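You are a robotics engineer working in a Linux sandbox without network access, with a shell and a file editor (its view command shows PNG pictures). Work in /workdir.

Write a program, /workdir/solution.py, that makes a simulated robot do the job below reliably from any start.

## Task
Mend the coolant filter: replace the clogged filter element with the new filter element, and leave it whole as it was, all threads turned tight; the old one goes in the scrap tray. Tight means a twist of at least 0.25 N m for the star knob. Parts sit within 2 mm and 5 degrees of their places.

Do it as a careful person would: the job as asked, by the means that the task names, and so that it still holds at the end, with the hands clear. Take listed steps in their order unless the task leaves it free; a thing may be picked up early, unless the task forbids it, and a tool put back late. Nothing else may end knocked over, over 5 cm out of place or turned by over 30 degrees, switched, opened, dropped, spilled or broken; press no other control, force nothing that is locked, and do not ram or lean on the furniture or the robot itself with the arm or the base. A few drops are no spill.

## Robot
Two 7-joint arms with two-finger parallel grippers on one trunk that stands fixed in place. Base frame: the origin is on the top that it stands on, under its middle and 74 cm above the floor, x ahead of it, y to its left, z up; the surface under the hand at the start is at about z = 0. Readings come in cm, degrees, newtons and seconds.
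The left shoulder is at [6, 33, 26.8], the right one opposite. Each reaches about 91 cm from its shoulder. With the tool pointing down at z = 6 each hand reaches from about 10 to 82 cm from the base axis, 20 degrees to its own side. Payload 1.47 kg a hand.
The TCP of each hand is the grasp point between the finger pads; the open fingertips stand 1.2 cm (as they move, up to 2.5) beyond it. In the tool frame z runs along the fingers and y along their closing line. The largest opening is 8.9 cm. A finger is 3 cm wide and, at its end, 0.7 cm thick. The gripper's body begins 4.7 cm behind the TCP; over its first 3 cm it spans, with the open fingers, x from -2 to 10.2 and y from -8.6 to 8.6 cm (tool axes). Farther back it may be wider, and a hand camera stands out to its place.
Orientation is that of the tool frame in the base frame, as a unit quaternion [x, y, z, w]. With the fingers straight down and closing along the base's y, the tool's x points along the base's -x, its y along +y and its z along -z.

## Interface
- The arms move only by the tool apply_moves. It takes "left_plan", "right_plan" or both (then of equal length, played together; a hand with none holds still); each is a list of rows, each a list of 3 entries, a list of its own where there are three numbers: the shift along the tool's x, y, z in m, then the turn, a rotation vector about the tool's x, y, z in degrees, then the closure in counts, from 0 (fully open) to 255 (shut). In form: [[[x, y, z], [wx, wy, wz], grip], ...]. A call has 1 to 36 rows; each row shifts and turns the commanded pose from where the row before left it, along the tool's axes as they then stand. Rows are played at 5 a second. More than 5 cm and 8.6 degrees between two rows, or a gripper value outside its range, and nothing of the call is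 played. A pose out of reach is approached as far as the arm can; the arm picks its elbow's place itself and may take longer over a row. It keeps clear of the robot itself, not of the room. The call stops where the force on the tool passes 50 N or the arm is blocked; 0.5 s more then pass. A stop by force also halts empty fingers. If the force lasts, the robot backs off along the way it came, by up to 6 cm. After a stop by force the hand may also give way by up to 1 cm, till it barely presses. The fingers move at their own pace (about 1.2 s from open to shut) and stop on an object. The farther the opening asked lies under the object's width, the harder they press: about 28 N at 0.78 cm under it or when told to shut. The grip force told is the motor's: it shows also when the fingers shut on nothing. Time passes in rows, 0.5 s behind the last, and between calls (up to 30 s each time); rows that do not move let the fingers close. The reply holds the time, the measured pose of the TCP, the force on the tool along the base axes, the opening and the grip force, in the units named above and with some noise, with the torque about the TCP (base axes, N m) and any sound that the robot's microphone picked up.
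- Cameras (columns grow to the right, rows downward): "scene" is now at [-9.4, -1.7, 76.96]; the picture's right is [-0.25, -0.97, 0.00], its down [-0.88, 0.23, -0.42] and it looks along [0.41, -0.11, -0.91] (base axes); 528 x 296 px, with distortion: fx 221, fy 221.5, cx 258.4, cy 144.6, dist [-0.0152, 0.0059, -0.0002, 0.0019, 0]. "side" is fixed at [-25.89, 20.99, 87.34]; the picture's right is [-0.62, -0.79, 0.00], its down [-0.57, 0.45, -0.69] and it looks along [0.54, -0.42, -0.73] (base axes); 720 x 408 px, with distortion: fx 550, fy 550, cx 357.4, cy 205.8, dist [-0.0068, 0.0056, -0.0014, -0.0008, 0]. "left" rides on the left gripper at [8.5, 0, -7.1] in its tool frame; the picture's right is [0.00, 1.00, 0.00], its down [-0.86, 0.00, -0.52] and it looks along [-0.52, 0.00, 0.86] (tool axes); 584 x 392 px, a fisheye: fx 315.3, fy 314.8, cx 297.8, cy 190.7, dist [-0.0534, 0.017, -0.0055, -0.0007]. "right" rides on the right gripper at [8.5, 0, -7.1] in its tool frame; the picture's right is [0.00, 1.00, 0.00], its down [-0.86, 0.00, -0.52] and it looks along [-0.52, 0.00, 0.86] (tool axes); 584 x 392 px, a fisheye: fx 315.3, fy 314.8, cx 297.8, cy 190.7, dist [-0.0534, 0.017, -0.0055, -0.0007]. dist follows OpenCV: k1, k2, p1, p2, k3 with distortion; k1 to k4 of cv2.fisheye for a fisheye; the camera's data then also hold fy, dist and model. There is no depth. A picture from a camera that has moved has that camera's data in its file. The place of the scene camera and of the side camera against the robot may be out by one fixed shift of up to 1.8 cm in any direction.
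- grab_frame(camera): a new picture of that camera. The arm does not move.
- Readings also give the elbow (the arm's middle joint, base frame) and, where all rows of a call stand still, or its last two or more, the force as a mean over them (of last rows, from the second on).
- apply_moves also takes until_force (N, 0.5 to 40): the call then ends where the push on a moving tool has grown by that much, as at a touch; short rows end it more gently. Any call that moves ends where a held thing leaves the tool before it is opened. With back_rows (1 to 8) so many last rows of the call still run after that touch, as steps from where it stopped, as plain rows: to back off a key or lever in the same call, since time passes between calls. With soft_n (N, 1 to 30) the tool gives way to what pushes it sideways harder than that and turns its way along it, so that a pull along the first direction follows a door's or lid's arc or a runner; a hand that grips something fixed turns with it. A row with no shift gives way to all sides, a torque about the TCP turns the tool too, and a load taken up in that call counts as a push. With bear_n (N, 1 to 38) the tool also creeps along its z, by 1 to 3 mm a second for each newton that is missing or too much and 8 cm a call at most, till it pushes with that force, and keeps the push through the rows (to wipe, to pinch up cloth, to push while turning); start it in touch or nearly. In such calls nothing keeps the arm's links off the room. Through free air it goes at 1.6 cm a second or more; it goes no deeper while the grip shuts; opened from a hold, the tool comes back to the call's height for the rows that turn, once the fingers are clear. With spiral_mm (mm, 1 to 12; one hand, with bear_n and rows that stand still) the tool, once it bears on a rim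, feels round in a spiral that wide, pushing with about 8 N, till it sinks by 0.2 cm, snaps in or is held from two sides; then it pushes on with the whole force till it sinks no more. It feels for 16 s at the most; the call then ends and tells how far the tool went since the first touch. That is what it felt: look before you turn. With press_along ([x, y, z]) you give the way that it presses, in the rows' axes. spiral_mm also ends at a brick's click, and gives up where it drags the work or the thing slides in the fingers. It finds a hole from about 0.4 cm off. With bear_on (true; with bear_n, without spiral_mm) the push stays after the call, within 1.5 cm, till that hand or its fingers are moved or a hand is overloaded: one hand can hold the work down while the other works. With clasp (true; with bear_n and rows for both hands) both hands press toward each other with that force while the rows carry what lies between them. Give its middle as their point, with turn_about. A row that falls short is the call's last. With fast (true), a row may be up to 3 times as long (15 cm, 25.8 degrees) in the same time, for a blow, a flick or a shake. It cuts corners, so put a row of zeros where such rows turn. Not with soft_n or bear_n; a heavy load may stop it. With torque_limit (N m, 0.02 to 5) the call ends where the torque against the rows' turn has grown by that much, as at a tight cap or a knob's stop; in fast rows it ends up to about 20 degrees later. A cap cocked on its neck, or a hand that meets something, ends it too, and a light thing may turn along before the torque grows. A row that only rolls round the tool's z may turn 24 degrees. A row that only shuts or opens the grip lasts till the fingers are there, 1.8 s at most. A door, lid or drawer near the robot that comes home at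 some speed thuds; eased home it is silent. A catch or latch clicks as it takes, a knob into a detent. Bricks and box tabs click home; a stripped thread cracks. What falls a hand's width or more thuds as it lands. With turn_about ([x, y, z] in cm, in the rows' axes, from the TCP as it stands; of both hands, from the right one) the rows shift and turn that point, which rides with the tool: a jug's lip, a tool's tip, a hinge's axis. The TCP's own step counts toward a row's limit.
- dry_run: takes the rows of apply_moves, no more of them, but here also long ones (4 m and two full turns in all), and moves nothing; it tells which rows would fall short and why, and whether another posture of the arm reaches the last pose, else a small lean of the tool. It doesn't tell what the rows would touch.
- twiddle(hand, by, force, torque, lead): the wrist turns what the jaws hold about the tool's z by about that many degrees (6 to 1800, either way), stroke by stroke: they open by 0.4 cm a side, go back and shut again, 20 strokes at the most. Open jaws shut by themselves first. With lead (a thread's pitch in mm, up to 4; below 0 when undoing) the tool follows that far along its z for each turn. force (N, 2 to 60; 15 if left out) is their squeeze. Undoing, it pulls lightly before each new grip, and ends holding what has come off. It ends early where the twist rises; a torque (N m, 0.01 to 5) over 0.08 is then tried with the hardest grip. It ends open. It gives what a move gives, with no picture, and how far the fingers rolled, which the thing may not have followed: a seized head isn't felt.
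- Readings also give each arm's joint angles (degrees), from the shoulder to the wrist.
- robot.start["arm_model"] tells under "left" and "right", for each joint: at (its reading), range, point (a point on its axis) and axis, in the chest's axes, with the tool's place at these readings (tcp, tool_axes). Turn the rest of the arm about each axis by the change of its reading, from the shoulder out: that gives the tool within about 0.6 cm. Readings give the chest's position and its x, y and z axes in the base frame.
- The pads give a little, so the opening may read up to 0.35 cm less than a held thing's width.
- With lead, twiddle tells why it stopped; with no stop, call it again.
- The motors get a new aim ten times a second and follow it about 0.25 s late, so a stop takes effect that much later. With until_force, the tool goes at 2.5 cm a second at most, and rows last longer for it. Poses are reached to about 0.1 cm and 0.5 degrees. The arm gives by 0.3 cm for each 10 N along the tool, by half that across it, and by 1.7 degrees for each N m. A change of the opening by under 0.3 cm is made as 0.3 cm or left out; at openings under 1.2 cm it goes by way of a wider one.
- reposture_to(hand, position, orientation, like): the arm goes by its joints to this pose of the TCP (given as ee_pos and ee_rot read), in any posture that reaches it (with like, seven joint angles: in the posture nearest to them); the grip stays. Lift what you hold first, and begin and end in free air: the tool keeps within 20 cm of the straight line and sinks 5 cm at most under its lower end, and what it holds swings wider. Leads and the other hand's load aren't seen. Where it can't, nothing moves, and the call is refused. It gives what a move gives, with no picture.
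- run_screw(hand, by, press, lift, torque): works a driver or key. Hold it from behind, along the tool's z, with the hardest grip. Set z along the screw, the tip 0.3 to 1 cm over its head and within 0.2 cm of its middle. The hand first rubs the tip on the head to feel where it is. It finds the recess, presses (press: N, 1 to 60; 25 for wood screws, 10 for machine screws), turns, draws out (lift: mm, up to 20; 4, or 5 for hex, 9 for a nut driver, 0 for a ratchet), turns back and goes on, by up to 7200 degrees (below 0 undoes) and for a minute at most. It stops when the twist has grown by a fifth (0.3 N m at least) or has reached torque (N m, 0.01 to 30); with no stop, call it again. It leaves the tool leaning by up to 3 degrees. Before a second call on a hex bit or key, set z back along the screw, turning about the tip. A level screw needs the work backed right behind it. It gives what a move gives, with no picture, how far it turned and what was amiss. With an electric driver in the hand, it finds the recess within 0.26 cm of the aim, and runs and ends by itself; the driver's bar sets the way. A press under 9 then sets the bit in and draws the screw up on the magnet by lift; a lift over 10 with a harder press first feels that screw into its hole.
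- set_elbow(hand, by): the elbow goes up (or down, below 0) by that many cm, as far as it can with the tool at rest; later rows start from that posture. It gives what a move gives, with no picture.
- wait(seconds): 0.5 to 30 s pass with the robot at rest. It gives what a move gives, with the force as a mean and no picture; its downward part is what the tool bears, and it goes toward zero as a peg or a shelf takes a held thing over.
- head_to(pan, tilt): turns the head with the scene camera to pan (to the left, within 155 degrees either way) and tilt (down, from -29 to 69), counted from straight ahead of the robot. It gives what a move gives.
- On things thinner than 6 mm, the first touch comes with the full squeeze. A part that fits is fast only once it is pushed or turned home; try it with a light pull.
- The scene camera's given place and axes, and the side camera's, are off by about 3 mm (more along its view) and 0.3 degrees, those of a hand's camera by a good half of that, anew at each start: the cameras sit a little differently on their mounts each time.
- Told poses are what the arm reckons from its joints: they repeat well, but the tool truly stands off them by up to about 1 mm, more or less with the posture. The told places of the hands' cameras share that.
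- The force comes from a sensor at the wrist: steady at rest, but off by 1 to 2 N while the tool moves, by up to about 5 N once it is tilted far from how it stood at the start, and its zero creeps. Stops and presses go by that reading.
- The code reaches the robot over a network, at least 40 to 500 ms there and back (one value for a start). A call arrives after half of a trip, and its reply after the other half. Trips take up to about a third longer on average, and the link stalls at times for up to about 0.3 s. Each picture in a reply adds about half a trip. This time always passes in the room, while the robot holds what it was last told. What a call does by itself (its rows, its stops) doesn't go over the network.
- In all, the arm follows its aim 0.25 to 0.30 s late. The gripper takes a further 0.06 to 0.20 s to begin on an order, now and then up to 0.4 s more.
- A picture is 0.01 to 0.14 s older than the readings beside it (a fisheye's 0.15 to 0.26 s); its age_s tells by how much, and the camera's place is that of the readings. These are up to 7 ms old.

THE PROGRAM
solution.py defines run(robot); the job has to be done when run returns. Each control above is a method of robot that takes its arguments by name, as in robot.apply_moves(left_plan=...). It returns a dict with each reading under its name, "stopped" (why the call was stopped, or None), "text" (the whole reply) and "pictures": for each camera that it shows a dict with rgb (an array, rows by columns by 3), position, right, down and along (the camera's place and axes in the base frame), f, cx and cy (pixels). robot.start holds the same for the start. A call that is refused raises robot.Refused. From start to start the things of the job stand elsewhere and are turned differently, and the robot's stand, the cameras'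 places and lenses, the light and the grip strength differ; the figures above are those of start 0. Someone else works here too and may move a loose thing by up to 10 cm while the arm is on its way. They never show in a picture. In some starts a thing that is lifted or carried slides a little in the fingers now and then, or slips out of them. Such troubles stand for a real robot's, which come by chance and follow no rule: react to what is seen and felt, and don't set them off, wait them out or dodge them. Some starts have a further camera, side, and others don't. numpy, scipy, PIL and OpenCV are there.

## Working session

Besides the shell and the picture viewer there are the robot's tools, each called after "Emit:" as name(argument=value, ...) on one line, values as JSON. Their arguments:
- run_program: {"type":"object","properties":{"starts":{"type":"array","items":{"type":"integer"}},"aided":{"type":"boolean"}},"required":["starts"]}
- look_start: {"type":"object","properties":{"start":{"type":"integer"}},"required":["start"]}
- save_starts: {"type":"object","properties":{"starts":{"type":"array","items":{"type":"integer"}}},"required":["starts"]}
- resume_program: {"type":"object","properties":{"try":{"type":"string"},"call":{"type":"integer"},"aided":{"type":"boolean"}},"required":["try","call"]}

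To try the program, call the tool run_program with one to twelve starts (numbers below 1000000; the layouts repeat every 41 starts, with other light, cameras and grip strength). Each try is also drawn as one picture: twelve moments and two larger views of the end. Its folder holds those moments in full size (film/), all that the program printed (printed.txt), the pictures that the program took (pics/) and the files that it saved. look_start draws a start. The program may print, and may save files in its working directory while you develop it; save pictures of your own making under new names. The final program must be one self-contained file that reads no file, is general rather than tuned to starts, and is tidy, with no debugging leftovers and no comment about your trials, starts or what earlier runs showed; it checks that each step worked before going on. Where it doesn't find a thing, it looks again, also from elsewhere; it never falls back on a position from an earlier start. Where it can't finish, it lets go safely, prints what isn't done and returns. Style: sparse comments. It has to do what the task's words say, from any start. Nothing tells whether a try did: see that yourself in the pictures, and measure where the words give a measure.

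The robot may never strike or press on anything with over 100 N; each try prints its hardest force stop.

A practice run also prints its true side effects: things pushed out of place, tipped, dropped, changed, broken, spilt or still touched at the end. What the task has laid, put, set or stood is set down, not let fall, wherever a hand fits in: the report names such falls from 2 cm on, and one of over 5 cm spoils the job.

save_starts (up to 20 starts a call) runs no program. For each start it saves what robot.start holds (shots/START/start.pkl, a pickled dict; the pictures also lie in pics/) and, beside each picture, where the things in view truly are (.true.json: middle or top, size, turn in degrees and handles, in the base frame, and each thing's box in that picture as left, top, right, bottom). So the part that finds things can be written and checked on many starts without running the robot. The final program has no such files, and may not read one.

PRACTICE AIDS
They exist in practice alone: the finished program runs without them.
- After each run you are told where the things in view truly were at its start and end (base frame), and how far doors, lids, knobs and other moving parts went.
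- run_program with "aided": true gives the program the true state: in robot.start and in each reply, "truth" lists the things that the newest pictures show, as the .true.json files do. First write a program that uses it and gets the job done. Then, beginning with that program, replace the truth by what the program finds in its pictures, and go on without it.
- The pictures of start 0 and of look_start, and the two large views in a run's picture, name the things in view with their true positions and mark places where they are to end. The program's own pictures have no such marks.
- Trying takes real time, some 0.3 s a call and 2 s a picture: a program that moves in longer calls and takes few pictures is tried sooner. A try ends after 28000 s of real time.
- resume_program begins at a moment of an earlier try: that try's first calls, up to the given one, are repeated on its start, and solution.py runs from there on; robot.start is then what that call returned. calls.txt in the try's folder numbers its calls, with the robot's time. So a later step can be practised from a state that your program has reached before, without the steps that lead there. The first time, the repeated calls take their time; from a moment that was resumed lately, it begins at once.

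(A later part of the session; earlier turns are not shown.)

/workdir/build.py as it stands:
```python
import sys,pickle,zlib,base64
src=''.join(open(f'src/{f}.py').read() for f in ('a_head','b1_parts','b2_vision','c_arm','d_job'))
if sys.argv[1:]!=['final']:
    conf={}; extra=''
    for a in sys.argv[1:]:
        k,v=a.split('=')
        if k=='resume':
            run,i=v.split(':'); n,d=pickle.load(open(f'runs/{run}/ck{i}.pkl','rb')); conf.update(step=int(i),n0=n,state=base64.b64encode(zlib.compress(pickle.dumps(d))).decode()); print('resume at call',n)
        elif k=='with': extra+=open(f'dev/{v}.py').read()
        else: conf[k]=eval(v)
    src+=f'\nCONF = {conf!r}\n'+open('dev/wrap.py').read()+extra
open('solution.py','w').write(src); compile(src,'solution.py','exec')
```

Emit:
run_program(starts=[160,123,124,125,126,127,128,129,130,131,132,133])

```text
start 160: the program ran to its end; ended at 620 s after 341 calls; force stops 0; side effects: none; picture: runs/025_start160/film.png
truly, at the start (base frame, cm): new filter element middle [1.7, -13.0, 3.2], turned -93.0 degrees; filter bowl middle [19.5, -0.5, 8.1], turned -90.0 degrees; sealing collar middle [19.5, -0.5, 13.2], turned -90.0 degrees; star knob middle [19.5, -0.5, 14.8], turned -90.0 degrees; filter scrap top [29.7, -18.9, 0.4], turned -78.0 degrees; white air tube middle [28.5, -42.3, 0.4]; leaflet middle [55.1, -7.3, 13.3], turned -85.0 degrees; white plug middle [42.9, -42.5, 0.6], turned -90.0 degrees; red air tube middle [28.5, -47.8, 0.4]; red plug middle [42.9, -48.0, 0.6], turned -90.0 degrees; yellow air tube middle [28.5, -53.3, 0.4]; yellow plug middle [42.9, -53.5, 0.6], turned -90.0 degrees; scrap tray middle [29.7, -18.9, 1.5], turned -78.0 degrees; white plug middle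 [14.1, -42.5, 0.6], turned -90.0 degrees; red plug middle [14.1, -48.0, 0.6], turned -90.0 degrees
truly, at the end (base frame, cm): new filter element middle [19.5, -0.5, 7.3], turned -95.0 degrees; filter bowl middle [19.5, -0.5, 8.1], turned -91.0 degrees; sealing collar middle [19.4, -0.5, 13.2], turned -91.0 degrees; star knob middle [19.5, -0.5, 14.8], turned 150.0 degrees; clogged filter element middle [30.0, -19.6, 3.6], turned -87.0 degrees; filter scrap top [29.7, -19.0, 0.4], turned -78.0 degrees; scrap tray middle [29.7, -19.0, 1.5], turned -78.0 degrees; leaflet middle [55.1, -7.3, 13.3], turned -85.0 degrees; white air tube middle [28.5, -42.3, 0.4]; white plug middle [42.9, -42.5, 0.6], turned -90.0 degrees; white plug middle [14.1, -42.5, 0.6], turned -90.0 degrees; red air tube middle [28.5, -47.8, 0.4]; red plug middle [42.9, -48.0, 0.6], turned -90.0 degrees; red plug middle [14.1, -48.0, 0.6], turned -90.0 degrees
Trying again: star knob: the fingers did not close on it
The filter has its new element, and the knob is tight.

start 123: the program ran to its end; ended at 826 s after 374 calls; force stops 0; side effects: none; picture: runs/025_start123/film.png
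truly, at the start (base frame, cm): new filter element middle [12.4, -24.2, 3.2], turned -130.0 degrees; filter bowl middle [14.1, -0.7, 8.1], turned -45.0 degrees; sealing collar middle [14.1, -0.7, 13.2], turned -45.0 degrees; star knob middle [14.1, -0.7, 14.8], turned -45.0 degrees; filter scrap top [30.8, -11.7, 0.4], turned 175.0 degrees; leaflet middle [45.1, 15.7, 13.3], turned -56.0 degrees; white plug middle [40.0, -34.2, 0.6], turned -45.0 degrees; red plug middle [43.9, -38.1, 0.6], turned -45.0 degrees; yellow plug middle [47.8, -42.0, 0.6], turned -45.0 degrees; white air tube middle [50.1, -23.9, 0.4]; red air tube middle [53.9, -27.8, 0.4]; yellow air tube middle [57.8, -31.7, 0.4]; scrap tray middle [30.8, -11.7, 1.5], turned 175.0 degrees; white plug middle [60.4, -13.9, 0.6], turned -45.0 degrees; red plug middle [64.3, -17.7, 0.6], turned -45.0 degrees; yellow plug middle [68.2, -21.6, 0.6], turned -45.0 degrees
truly, at the end (base frame, cm): new filter element middle [14.1, -0.7, 7.3], turned 69.0 degrees; filter bowl middle [14.2, -0.7, 8.1], turned -45.0 degrees; star knob middle [14.1, -0.7, 14.8], turned 87.0 degrees; clogged filter element middle [31.2, -12.2, 3.6], turned -30.0 degrees; filter scrap top [30.9, -11.8, 0.4], turned 175.0 degrees; scrap tray middle [30.9, -11.8, 1.5], turned 175.0 degrees; white air tube middle [50.1, -23.9, 0.4]; leaflet middle [45.1, 15.7, 13.3], turned -56.0 degrees; white plug middle [40.0, -34.2, 0.6], turned -45.0 degrees; red air tube middle [53.9, -27.8, 0.4]; red plug middle [43.9, -38.1, 0.6], turned -45.0 degrees; white plug middle [60.4, -13.9, 0.6], turned -45.0 degrees; yellow air tube middle [57.8, -31.7, 0.4]; red plug middle [64.3, -17.7, 0.6], turned -45.0 degrees; yellow plug middle [47.8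, -42.0, 0.6], turned -45.0 degrees
The filter has its new element, and the knob is tight.

start 124: the program ran to its end; ended at 600 s after 344 calls; force stops 0; side effects: none; picture: runs/025_start124/film.png
truly, at the start (base frame, cm): new filter element middle [15.2, -21.6, 3.2], turned -31.0 degrees; filter bowl middle [29.5, -10.5, 8.1], turned -90.0 degrees; sealing collar middle [29.5, -10.5, 13.2], turned -90.0 degrees; star knob middle [29.5, -10.5, 14.8], turned -90.0 degrees; filter scrap top [32.8, -31.1, 0.4], turned -97.0 degrees; white air tube middle [38.5, -52.3, 0.4]; red air tube middle [38.5, -57.8, 0.4]; white plug middle [24.1, -52.5, 0.6], turned -90.0 degrees; leaflet middle [60.8, -18.1, 13.3], turned -80.0 degrees
truly, at the end (base frame, cm): new filter element middle [29.5, -10.6, 7.3], turned -13.0 degrees; filter bowl middle [29.5, -10.6, 8.1], turned -90.0 degrees; sealing collar middle [29.5, -10.6, 13.2], turned -86.0 degrees; star knob middle [29.5, -10.5, 14.8], turned 48.0 degrees; clogged filter element middle [34.0, -29.7, 3.6], turned -94.0 degrees; filter scrap top [32.8, -31.1, 0.4], turned -96.0 degrees; scrap tray middle [32.8, -31.1, 1.5], turned -96.0 degrees; leaflet middle [60.8, -18.1, 13.3], turned -80.0 degrees; white plug middle [24.1, -52.5, 0.6], turned -90.0 degrees
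The filter has its new element, and the knob is tight.

start 125: the program ran to its end; ended at 626 s after 341 calls; force stops 0; side effects: none; picture: runs/025_start125/film.png
truly, at the start (base frame, cm): new filter element middle [10.6, 55.0, 3.2], turned 61.0 degrees; filter bowl middle [29.5, 49.5, 8.1], turned -90.0 degrees; sealing collar middle [29.5, 49.5, 13.2], turned -90.0 degrees; star knob middle [29.5, 49.5, 14.8], turned -90.0 degrees; filter scrap top [22.3, 27.9, 0.4], turned -123.0 degrees; leaflet middle [60.9, 46.7, 13.3], turned -93.0 degrees; white air tube middle [38.5, 7.7, 0.4]; red air tube middle [38.5, 2.2, 0.4]; yellow air tube middle [38.5, -3.3, 0.4]; white plug middle [24.1, 7.5, 0.6], turned -90.0 degrees; white plug middle [52.9, 7.5, 0.6], turned -90.0 degrees; red plug middle [24.1, 2.0, 0.6], turned -90.0 degrees; red plug middle [52.9, 2.0, 0.6], turned -90.0 degrees; yellow plug middle [24.1, -3.5, 0.6], turned -90.0 degrees; yellow plug middle [52.9, -3.5, 0.6], turned -90.0 degrees; scrap tray middle [22.3, 27.9, 1.5], turned -123.0 degrees
truly, at the end (base frame, cm): new filter element middle [29.5, 49.5, 7.3], turned -29.0 degrees; filter bowl middle [29.5, 49.5, 8.1], turned -75.0 degrees; sealing collar middle [29.5, 49.5, 13.2], turned -88.0 degrees; star knob middle [29.5, 49.5, 14.8], turned 44.0 degrees; clogged filter element middle [22.7, 28.3, 3.6], turned -142.0 degrees; filter scrap top [22.3, 27.9, 0.4], turned -123.0 degrees; scrap tray middle [22.3, 27.9, 1.5], turned -123.0 degrees; white air tube middle [38.5, 7.7, 0.4]; white plug middle [24.1, 7.5, 0.6], turned -90.0 degrees; red air tube middle [38.5, 2.2, 0.4]; red plug middle [24.1, 2.0, 0.6], turned -90.0 degrees; white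 plug middle [52.9, 7.5, 0.6], turned -90.0 degrees; yellow air tube middle [38.5, -3.3, 0.4]; yellow plug middle [24.1, -3.5, 0.6], turned -90.0 degrees; red plug middle [52.9, 2.0, 0.6], turned -90.0 degrees; leaflet middle [60.9, 46.7, 13.3], turned -93.0 degrees
The filter has its new element, and the knob is tight.

start 126: the program ran to its end; ended at 708 s after 333 calls; force stops 0; side effects: none; picture: runs/025_start126/film.png
truly, at the start (base frame, cm): new filter element middle [6.6, -18.3, 3.2], turned 2.0 degrees; filter bowl middle [19.5, -0.5, 8.1], turned -90.0 degrees; sealing collar middle [19.5, -0.5, 13.2], turned -90.0 degrees; star knob middle [19.5, -0.5, 14.8], turned -90.0 degrees; filter scrap top [27.4, -20.3, 0.4], turned -88.0 degrees; leaflet middle [52.6, -2.1, 13.3], turned -96.0 degrees; white plug middle [42.9, -42.5, 0.6], turned -90.0 degrees; red plug middle [42.9, -48.0, 0.6], turned -90.0 degrees; white air tube middle [28.5, -42.3, 0.4]; red air tube middle [28.5, -47.8, 0.4]; yellow plug middle [42.9, -53.5, 0.6], turned -90.0 degrees; yellow air tube middle [28.5, -53.3, 0.4]; scrap tray middle [27.4, -20.3, 1.5], turned -88.0 degrees; white plug middle [14.1, -42.5, 0.6], turned -90.0 degrees; red plug middle [14.1, -48.0, 0.6], turned -90.0 degrees; yellow plug middle [14.1, -53.5, 0.6], turned -90.0 degrees
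truly, at the end (base frame, cm): new filter element middle [19.5, -0.5, 7.3], turned 21.0 degrees; filter bowl middle [19.5, -0.5, 8.1], turned -90.0 degrees; sealing collar middle [19.5, -0.5, 13.2], turned -92.0 degrees; star knob middle [19.5, -0.5, 14.8], turned 41.0 degrees; clogged filter element middle [27.5, -20.5, 3.6], turned -85.0 degrees; filter scrap top [27.4, -20.4, 0.4], turned -88.0 degrees; scrap tray middle [27.4, -20.4, 1.5], turned -88.0 degrees; leaflet middle [52.6, -2.1, 13.3], turned -96.0 degrees; white air tube middle [28.5, -42.3, 0.4]; white plug middle [14.1, -42.5, 0.6], turned -90.0 degrees; white plug middle [42.9, -42.5, 0.6], turned -90.0 degrees; red air tube middle [28.5, -47.8, 0.4]; red plug middle [14.1, -48.0, 0.6], turned -90.0 degrees; red plug middle [42.9, -48.0, 0.6], turned -90.0 degrees
The filter has its new element, and the knob is tight.

start 127: the program ran to its end; ended at 576 s after 308 calls; force stops 0; side effects: none; picture: runs/025_start127/film.png
truly, at the start (base frame, cm): new filter element middle [4.9, -16.0, 3.2], turned -105.0 degrees; filter bowl middle [19.5, -0.5, 8.1], turned -90.0 degrees; sealing collar middle [19.5, -0.5, 13.2], turned -90.0 degrees; star knob middle [19.5, -0.5, 14.8], turned -90.0 degrees; filter scrap top [28.2, -19.8, 0.4], turned -105.0 degrees; leaflet middle [50.4, -15.7, 13.3], turned -99.0 degrees; scrap tray middle [28.2, -19.8, 1.5], turned -105.0 degrees; red air tube middle [28.5, -47.8, 0.4]; red plug middle [42.9, -48.0, 0.6], turned -90.0 degrees; white air tube middle [28.5, -42.3, 0.4]; yellow air tube middle [28.5, -53.3, 0.4]; white plug middle [42.9, -42.5, 0.6], turned -90.0 degrees; yellow plug middle [42.9, -53.5, 0.6], turned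 -90.0 degrees
truly, at the end (base frame, cm): new filter element middle [19.5, -0.5, 7.3], turned -112.0 degrees; filter bowl middle [19.5, -0.5, 8.1], turned -90.0 degrees; sealing collar middle [19.5, -0.5, 13.2], turned -92.0 degrees; star knob middle [19.5, -0.5, 14.8], turned 42.0 degrees; clogged filter element middle [28.4, -20.6, 3.6], turned -89.0 degrees; filter scrap top [28.3, -19.8, 0.4], turned -105.0 degrees; scrap tray middle [28.3, -19.8, 1.5], turned -105.0 degrees; leaflet middle [50.4, -15.7, 13.3], turned -99.0 degrees; white air tube middle [28.5, -42.3, 0.4]; white plug middle [14.1, -42.5, 0.6], turned -90.0 degrees; white plug middle [42.9, -42.5, 0.6], turned -90.0 degrees; red air tube middle [28.5, -47.8, 0.4]; red plug middle [14.1, -48.0, 0.6], turned -90.0 degrees; red plug middle [42.9, -48.0, 0.6], turned -90.0 degrees
The filter has its new element, and the knob is tight.

start 128: the program ran to its end; ended at 579 s after 330 calls; force stops 0; side effects: none; picture: runs/025_start128/film.png
truly, at the start (base frame, cm): new filter element middle [23.4, -12.6, 3.2], turned -51.0 degrees; filter bowl middle [14.5, -10.5, 8.1], turned -90.0 degrees; sealing collar middle [14.5, -10.5, 13.2], turned -90.0 degrees; star knob middle [14.5, -10.5, 14.8], turned -90.0 degrees; filter scrap top [24.4, -28.6, 0.4], turned -96.0 degrees; white plug middle [37.9, -52.5, 0.6], turned -90.0 degrees; red plug middle [37.9, -58.0, 0.6], turned -90.0 degrees; yellow plug middle [37.9, -63.5, 0.6], turned -90.0 degrees; white air tube middle [23.5, -52.3, 0.4]; red air tube middle [23.5, -57.8, 0.4]; leaflet middle [48.3, -28.5, 13.3], turned -94.0 degrees; yellow air tube middle [23.5, -63.3, 0.4]; tube chart middle [52.4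, -79.5, 13.3], turned -90.0 degrees; white plug middle [9.1, -52.5, 0.6], turned -90.0 degrees; red plug middle [9.1, -58.0, 0.6], turned -90.0 degrees
truly, at the end (base frame, cm): new filter element middle [14.5, -10.5, 7.3], turned -61.0 degrees; filter bowl middle [14.5, -10.5, 8.1], turned -90.0 degrees; sealing collar middle [14.5, -10.5, 13.2], turned -93.0 degrees; star knob middle [14.5, -10.5, 14.8], turned 46.0 degrees; clogged filter element middle [24.6, -29.0, 3.6], turned -85.0 degrees; filter scrap top [24.4, -28.8, 0.4], turned -96.0 degrees; scrap tray middle [24.4, -28.8, 1.5], turned -96.0 degrees; leaflet middle [48.3, -28.5, 13.3], turned -94.0 degrees; white air tube middle [23.5, -52.3, 0.4]
The filter has its new element, and the knob is tight.

start 129: the program ran to its end; ended at 771 s after 600 calls; force stops 0; side effects: none; picture: runs/025_start129/film.png
truly, at the start (base frame, cm): new filter element middle [6.9, -16.0, 3.2], turned -37.0 degrees; filter bowl middle [19.5, -0.5, 8.1], turned -90.0 degrees; sealing collar middle [19.5, -0.5, 13.2], turned -90.0 degrees; star knob middle [19.5, -0.5, 14.8], turned -90.0 degrees; filter scrap top [25.4, -19.5, 0.4], turned -118.0 degrees; leaflet middle [51.2, 4.3, 13.3], turned -77.0 degrees; white plug middle [42.9, -42.5, 0.6], turned -90.0 degrees; red plug middle [42.9, -48.0, 0.6], turned -90.0 degrees; yellow plug middle [42.9, -53.5, 0.6], turned -90.0 degrees; white air tube middle [28.5, -42.3, 0.4]; red air tube middle [28.5, -47.8, 0.4]; yellow air tube middle [28.5, -53.3, 0.4]; scrap tray middle [25.4, -19.5, 1.5], turned -118.0 degrees; tube chart middle [57.3, -69.5, 13.3], turned -90.0 degrees
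truly, at the end (base frame, cm): new filter element middle [19.5, -0.5, 7.3], turned 8.0 degrees; element retainer middle [19.5, -0.5, 11.0], turned -91.0 degrees; filter bowl middle [14.7, 26.9, 2.8], turned 138.0 degrees; sealing collar middle [14.9, -14.0, 0.4], turned -101.0 degrees; star knob middle [30.9, -6.8, 1.3], turned -54.0 degrees; clogged filter element middle [25.5, -20.1, 3.6], turned -87.0 degrees; filter scrap top [25.4, -19.6, 0.4], turned -118.0 degrees; leaflet middle [52.5, 4.4, 13.3], turned -80.0 degrees; scrap tray middle [25.4, -19.6, 1.5], turned -118.0 degrees
Trying again: the left arm was stopped on its way
Trying again: the left arm was stopped on its way
Trying again: the filter bowl is out of reach
Trying again: the filter bowl is out of reach
Trying again: the filter bowl is out of reach
Trying again: the filter bowl is out of reach
Trying again: the filter bowl is out of reach
Trying again: the filter bowl is out of reach
Trying again: the filter bowl is out of reach
Stopped: the filter bowl could not be brought to its place
Not done: fit the filter bowl; fit the sealing collar; fit the star knob; check that the clogged element is in the tray

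start 130: the program ran to its end; ended at 654 s after 340 calls; force stops 0; side effects: none; picture: runs/025_start130/film.png
truly, at the start (base frame, cm): new filter element middle [2.0, -14.9, 3.2], turned -62.0 degrees; filter bowl middle [19.5, -0.5, 8.1], turned -90.0 degrees; sealing collar middle [19.5, -0.5, 13.2], turned -90.0 degrees; star knob middle [19.5, -0.5, 14.8], turned -90.0 degrees; filter scrap top [19.6, -17.8, 0.4], turned -73.0 degrees; leaflet middle [49.7, -12.6, 13.3], turned -97.0 degrees; white air tube middle [28.5, -42.3, 0.4]; red air tube middle [28.5, -47.8, 0.4]; white plug middle [42.9, -42.5, 0.6], turned -90.0 degrees; red plug middle [42.9, -48.0, 0.6], turned -90.0 degrees; yellow air tube middle [28.5, -53.3, 0.4]; yellow plug middle [42.9, -53.5, 0.6], turned -90.0 degrees; white plug middle [14.1, -42.5, 0.6], turned -90.0 degrees; red plug middle [14.1, -48.0, 0.6], turned -90.0 degrees; yellow plug middle [14.1, -53.5, 0.6], turned -90.0 degrees
truly, at the end (base frame, cm): new filter element middle [19.5, -0.5, 7.3], turned -35.0 degrees; filter bowl middle [19.5, -0.5, 8.1], turned -90.0 degrees; sealing collar middle [19.5, -0.4, 13.2], turned -91.0 degrees; star knob middle [19.5, -0.5, 14.8], turned 43.0 degrees; clogged filter element middle [19.6, -18.0, 3.6], turned -97.0 degrees; filter scrap top [19.6, -17.9, 0.4], turned -73.0 degrees; scrap tray middle [19.6, -17.9, 1.5], turned -73.0 degrees; leaflet middle [49.7, -12.6, 13.3], turned -97.0 degrees; white plug middle [14.1, -42.5, 0.6], turned -90.0 degrees; white air tube middle [28.5, -42.3, 0.4]; red plug middle [14.1, -48.0, 0.6], turned -90.0 degrees; red air tube middle [28.5, -47.8, 0.4]; white plug middle [42.9, -42.5, 0.6],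 turned -90.0 degrees
Trying again: element retainer: the fingers did not close on it
The filter has its new element, and the knob is tight.

start 131: the program ran to its end; ended at 550 s after 309 calls; force stops 0; side effects: none; picture: runs/025_start131/film.png
truly, at the start (base frame, cm): new filter element middle [35.6, -9.7, 3.2], turned -60.0 degrees; filter bowl middle [24.5, -5.5, 8.1], turned -90.0 degrees; sealing collar middle [24.5, -5.5, 13.2], turned -90.0 degrees; star knob middle [24.5, -5.5, 14.8], turned -90.0 degrees; filter scrap top [23.5, -27.5, 0.4], turned -58.0 degrees; leaflet middle [56.9, -3.3, 13.3], turned -75.0 degrees; scrap tray middle [23.5, -27.5, 1.5], turned -58.0 degrees; white air tube middle [33.5, -47.3, 0.4]; white plug middle [47.9, -47.5, 0.6], turned -90.0 degrees; red air tube middle [33.5, -52.8, 0.4]; white plug middle [19.1, -47.5, 0.6], turned -90.0 degrees; red plug middle [47.9, -53.0, 0.6], turned -90.0 degrees
truly, at the end (base frame, cm): new filter element middle [24.5, -5.6, 7.3], turned -69.0 degrees; filter bowl middle [24.5, -5.6, 8.1], turned -90.0 degrees; sealing collar middle [24.5, -5.5, 13.2], turned -102.0 degrees; star knob middle [24.5, -5.5, 14.8], turned 48.0 degrees; clogged filter element middle [23.5, -28.0, 3.6], turned -99.0 degrees; filter scrap top [23.6, -27.6, 0.4], turned -58.0 degrees; scrap tray middle [23.6, -27.6, 1.5], turned -58.0 degrees; white plug middle [19.1, -47.5, 0.6], turned -90.0 degrees; white air tube middle [33.5, -47.3, 0.4]; leaflet middle [56.9, -3.3, 13.3], turned -75.0 degrees; red plug middle [19.1, -53.0, 0.6], turned -90.0 degrees
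The filter has its new element, and the knob is tight.

start 132: the program ran to its end; ended at 610 s after 345 calls; force stops 0; side effects: none; picture: runs/025_start132/film.png
truly, at the start (base frame, cm): new filter element middle [19.1, -15.3, 3.2], turned -169.0 degrees; filter bowl middle [29.5, -10.5, 8.1], turned -90.0 degrees; sealing collar middle [29.5, -10.5, 13.2], turned -90.0 degrees; star knob middle [29.5, -10.5, 14.8], turned -90.0 degrees; filter scrap top [31.7, -29.3, 0.4], turned -93.0 degrees; white air tube middle [38.5, -52.3, 0.4]; white plug middle [24.1, -52.5, 0.6], turned -90.0 degrees; leaflet middle [58.5, -14.9, 13.3], turned -76.0 degrees; red air tube middle [38.5, -57.8, 0.4]; red plug middle [24.1, -58.0, 0.6], turned -90.0 degrees; yellow air tube middle [38.5, -63.3, 0.4]; yellow plug middle [24.1, -63.5, 0.6], turned -90.0 degrees; scrap tray middle [31.7, -29.3, 1.5], turned -93.0 degrees; white plug middle [52.9, -52.5, 0.6], turned -90.0 degrees; red plug middle [52.9, -58.0, 0.6], turned -90.0 degrees
truly, at the end (base frame, cm): new filter element middle [29.5, -10.5, 7.3], turned -156.0 degrees; filter bowl middle [29.5, -10.6, 8.1], turned -91.0 degrees; sealing collar middle [29.5, -10.6, 13.2], turned -99.0 degrees; star knob middle [29.5, -10.5, 14.8], turned 49.0 degrees; clogged filter element middle [31.9, -29.6, 3.6], turned -96.0 degrees; filter scrap top [31.7, -29.4, 0.4], turned -93.0 degrees; scrap tray middle [31.7, -29.4, 1.5], turned -93.0 degrees; leaflet middle [58.5, -14.9, 13.3], turned -76.0 degrees; white plug middle [24.1, -52.5, 0.6], turned -90.0 degrees
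The filter has its new element, and the knob is tight.

start 133: the program ran to its end; ended at 559 s after 310 calls; force stops 0; side effects: none; picture: runs/025_start133/film.png
truly, at the start (base frame, cm): new filter element middle [19.6, -12.5, 3.2], turned -105.0 degrees; filter bowl middle [29.5, -10.5, 8.1], turned -90.0 degrees; sealing collar middle [29.5, -10.5, 13.2], turned -90.0 degrees; star knob middle [29.5, -10.5, 14.8], turned -90.0 degrees; filter scrap top [21.9, -29.1, 0.4], turned 94.0 degrees; white air tube middle [38.5, -52.3, 0.4]; red air tube middle [38.5, -57.8, 0.4]
truly, at the end (base frame, cm): new filter element middle [29.5, -10.5, 7.3], turned -93.0 degrees; filter bowl middle [29.5, -10.6, 8.1], turned -91.0 degrees; sealing collar middle [29.5, -10.6, 13.2], turned -85.0 degrees; star knob middle [29.5, -10.5, 14.8], turned 49.0 degrees; clogged filter element middle [21.5, -29.6, 3.6], turned -104.0 degrees; filter scrap top [21.9, -29.2, 0.4], turned 94.0 degrees; scrap tray middle [21.9, -29.2, 1.5], turned 94.0 degrees; white plug middle [24.1, -52.5, 0.6], turned -90.0 degrees
The filter has its new element, and the knob is tight.
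```

View /workdir/runs/025_start129/film.png

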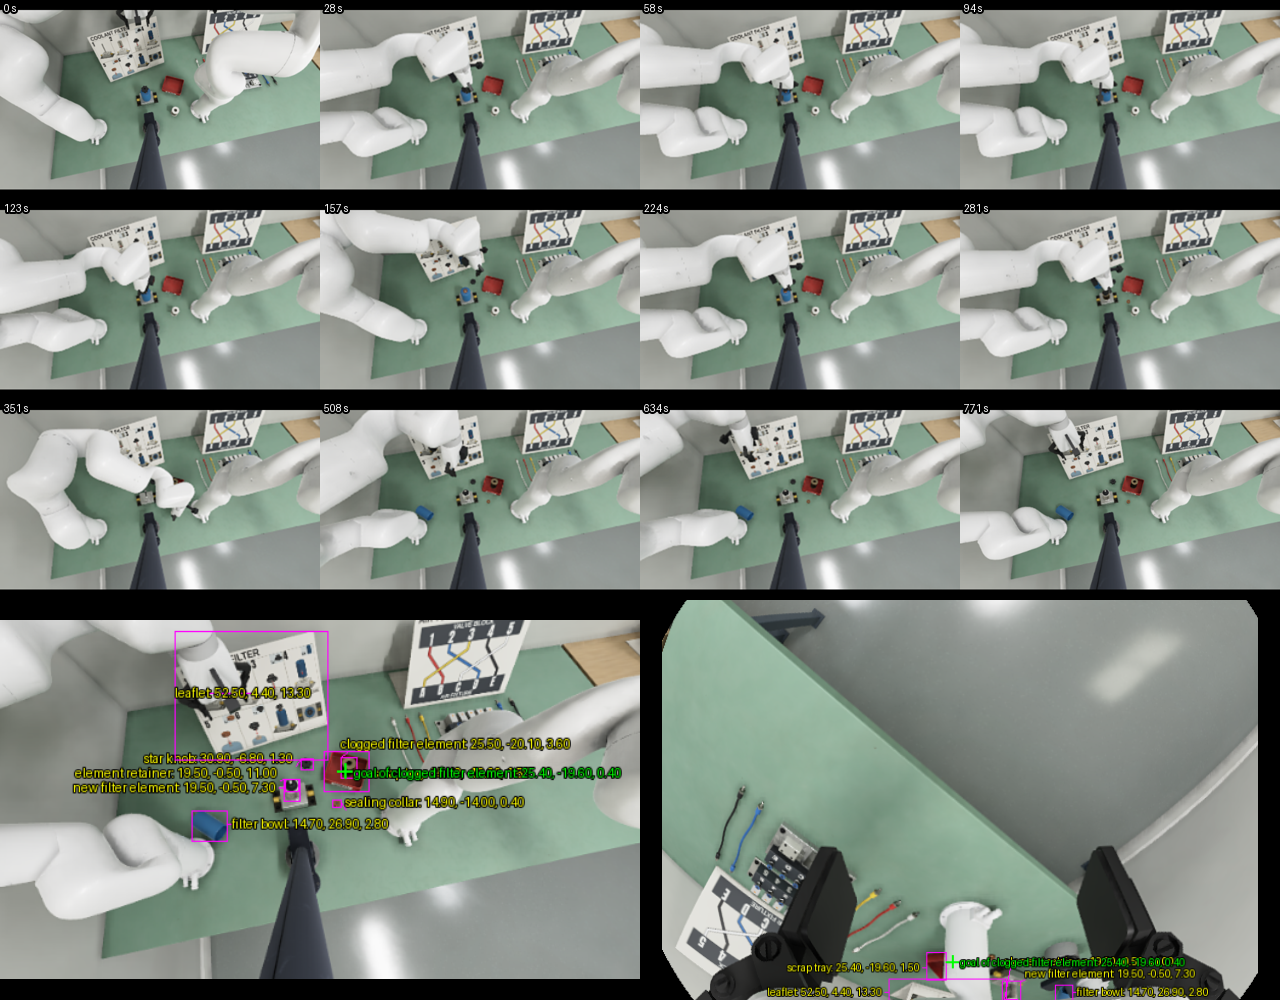

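```bash
cd /workdir; cp solution.py dev/final_025.py; ls runs/025_start129 runs/025_start123/film; head -c 600 runs/025_start129/calls.txt; echo; awk '{print $0}' runs/025_start129/calls.txt | sed -n '215,300p' | cut -c1-90 | grep -v dry_run | head -50
```

```text
runs/025_start123/film:
00_0s.png
01_27s.png
02_63s.png
03_99s.png
04_140s.png
05_207s.png
06_260s.png
07_362s.png
08_447s.png
09_564s.png
10_775s.png
11_826s.png

runs/025_start129:
calls.txt
film
film.png
pics
printed.txt
solution.py
1 2.4 s apply_moves
2 6.9 s reposture_to
3 8.2 s apply_moves
4 10.0 s reposture_to
5 10.1 s dry_run
6 11.4 s apply_moves
7 11.5 s grab_frame
8 11.9 s dry_run
9 16.2 s apply_moves
10 16.3 s grab_frame
11 16.8 s dry_run
12 21.1 s apply_moves
13 21.2 s grab_frame
14 21.8 s dry_run
15 23.6 s apply_moves
16 23.7 s grab_frame
17 24.3 s dry_run
18 28.5 s apply_moves
19 28.6 s grab_frame
20 29.1 s dry_run
21 33.3 s apply_moves
22 33.5 s grab_frame
23 38.0 s dry_run
24 39.4 s apply_moves
25 40.8 s apply_moves
26 41.0 s grab_frame
27 42.7 s apply_moves
28 45.7 s apply_moves
29 47.7 s apply_moves
30 47.8
215 451.0 s apply_moves
216 451.2 s grab_frame
217 452.7 s apply_moves
218 453.9 s apply_moves
219 455.2 s apply_moves
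220 458.3 s apply_moves
221 459.6 s apply_moves
222 461.2 s apply_moves
223 461.3 s grab_frame
225 464.6 s apply_moves
226 466.9 s apply_moves
227 467.0 s grab_frame
228 468.5 s apply_moves
229 471.5 s apply_moves
230 472.8 s apply_moves
231 474.7 s apply_moves
232 474.8 s grab_frame
233 477.3 s apply_moves
235 479.6 s apply_moves
236 482.2 s wait
237 484.2 s apply_moves
239 488.7 s apply_moves
240 488.8 s grab_frame
242 493.5 s apply_moves
243 493.6 s grab_frame
245 498.3 s apply_moves
246 498.4 s grab_frame
286 525.4 s apply_moves
287 528.3 s reposture_to
289 533.6 s apply_moves
290 533.8 s grab_frame
292 538.5 s apply_moves
293 538.6 s grab_frame
295 543.3 s apply_moves
296 543.4 s grab_frame
297 547.0 s set_elbow
298 553.9 s set_elbow
```

```bash
cd /workdir && python3 - <<'E'
import cv2,glob,numpy as np
F=sorted(glob.glob('runs/025_start123/pics/*_left.png'),key=lambda f:int(f.split('/')[-1].split('_')[0]))
print(len(F),F[-8:])
ims=[cv2.resize(cv2.imread(f)[40:340,140:440],None,fx=1,fy=1) for f in F[-8:]]
cv2.imwrite('v/a.png',np.vstack([np.hstack(ims[:4]),np.hstack(ims[4:])]))
E
```

```text
65 ['runs/025_start123/pics/352_left.png', 'runs/025_start123/pics/356_left.png', 'runs/025_start123/pics/363_left.png', 'runs/025_start123/pics/368_left.png', 'runs/025_start123/pics/374_left.png', 'runs/025_start123/pics/378_left.png', 'runs/025_start123/pics/419_left.png', 'runs/025_start123/pics/422_left.png']
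```

View /workdir/v/a.png

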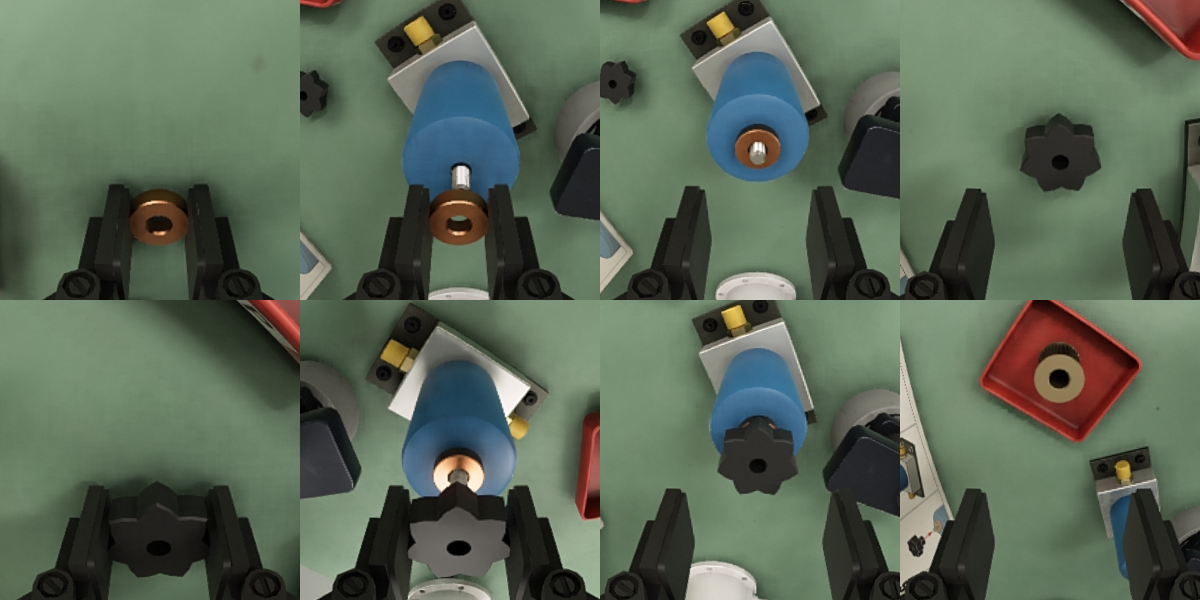

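```bash
cd /workdir && python3 build.py cap=2700 noside=1
```

```text
(no output)
```

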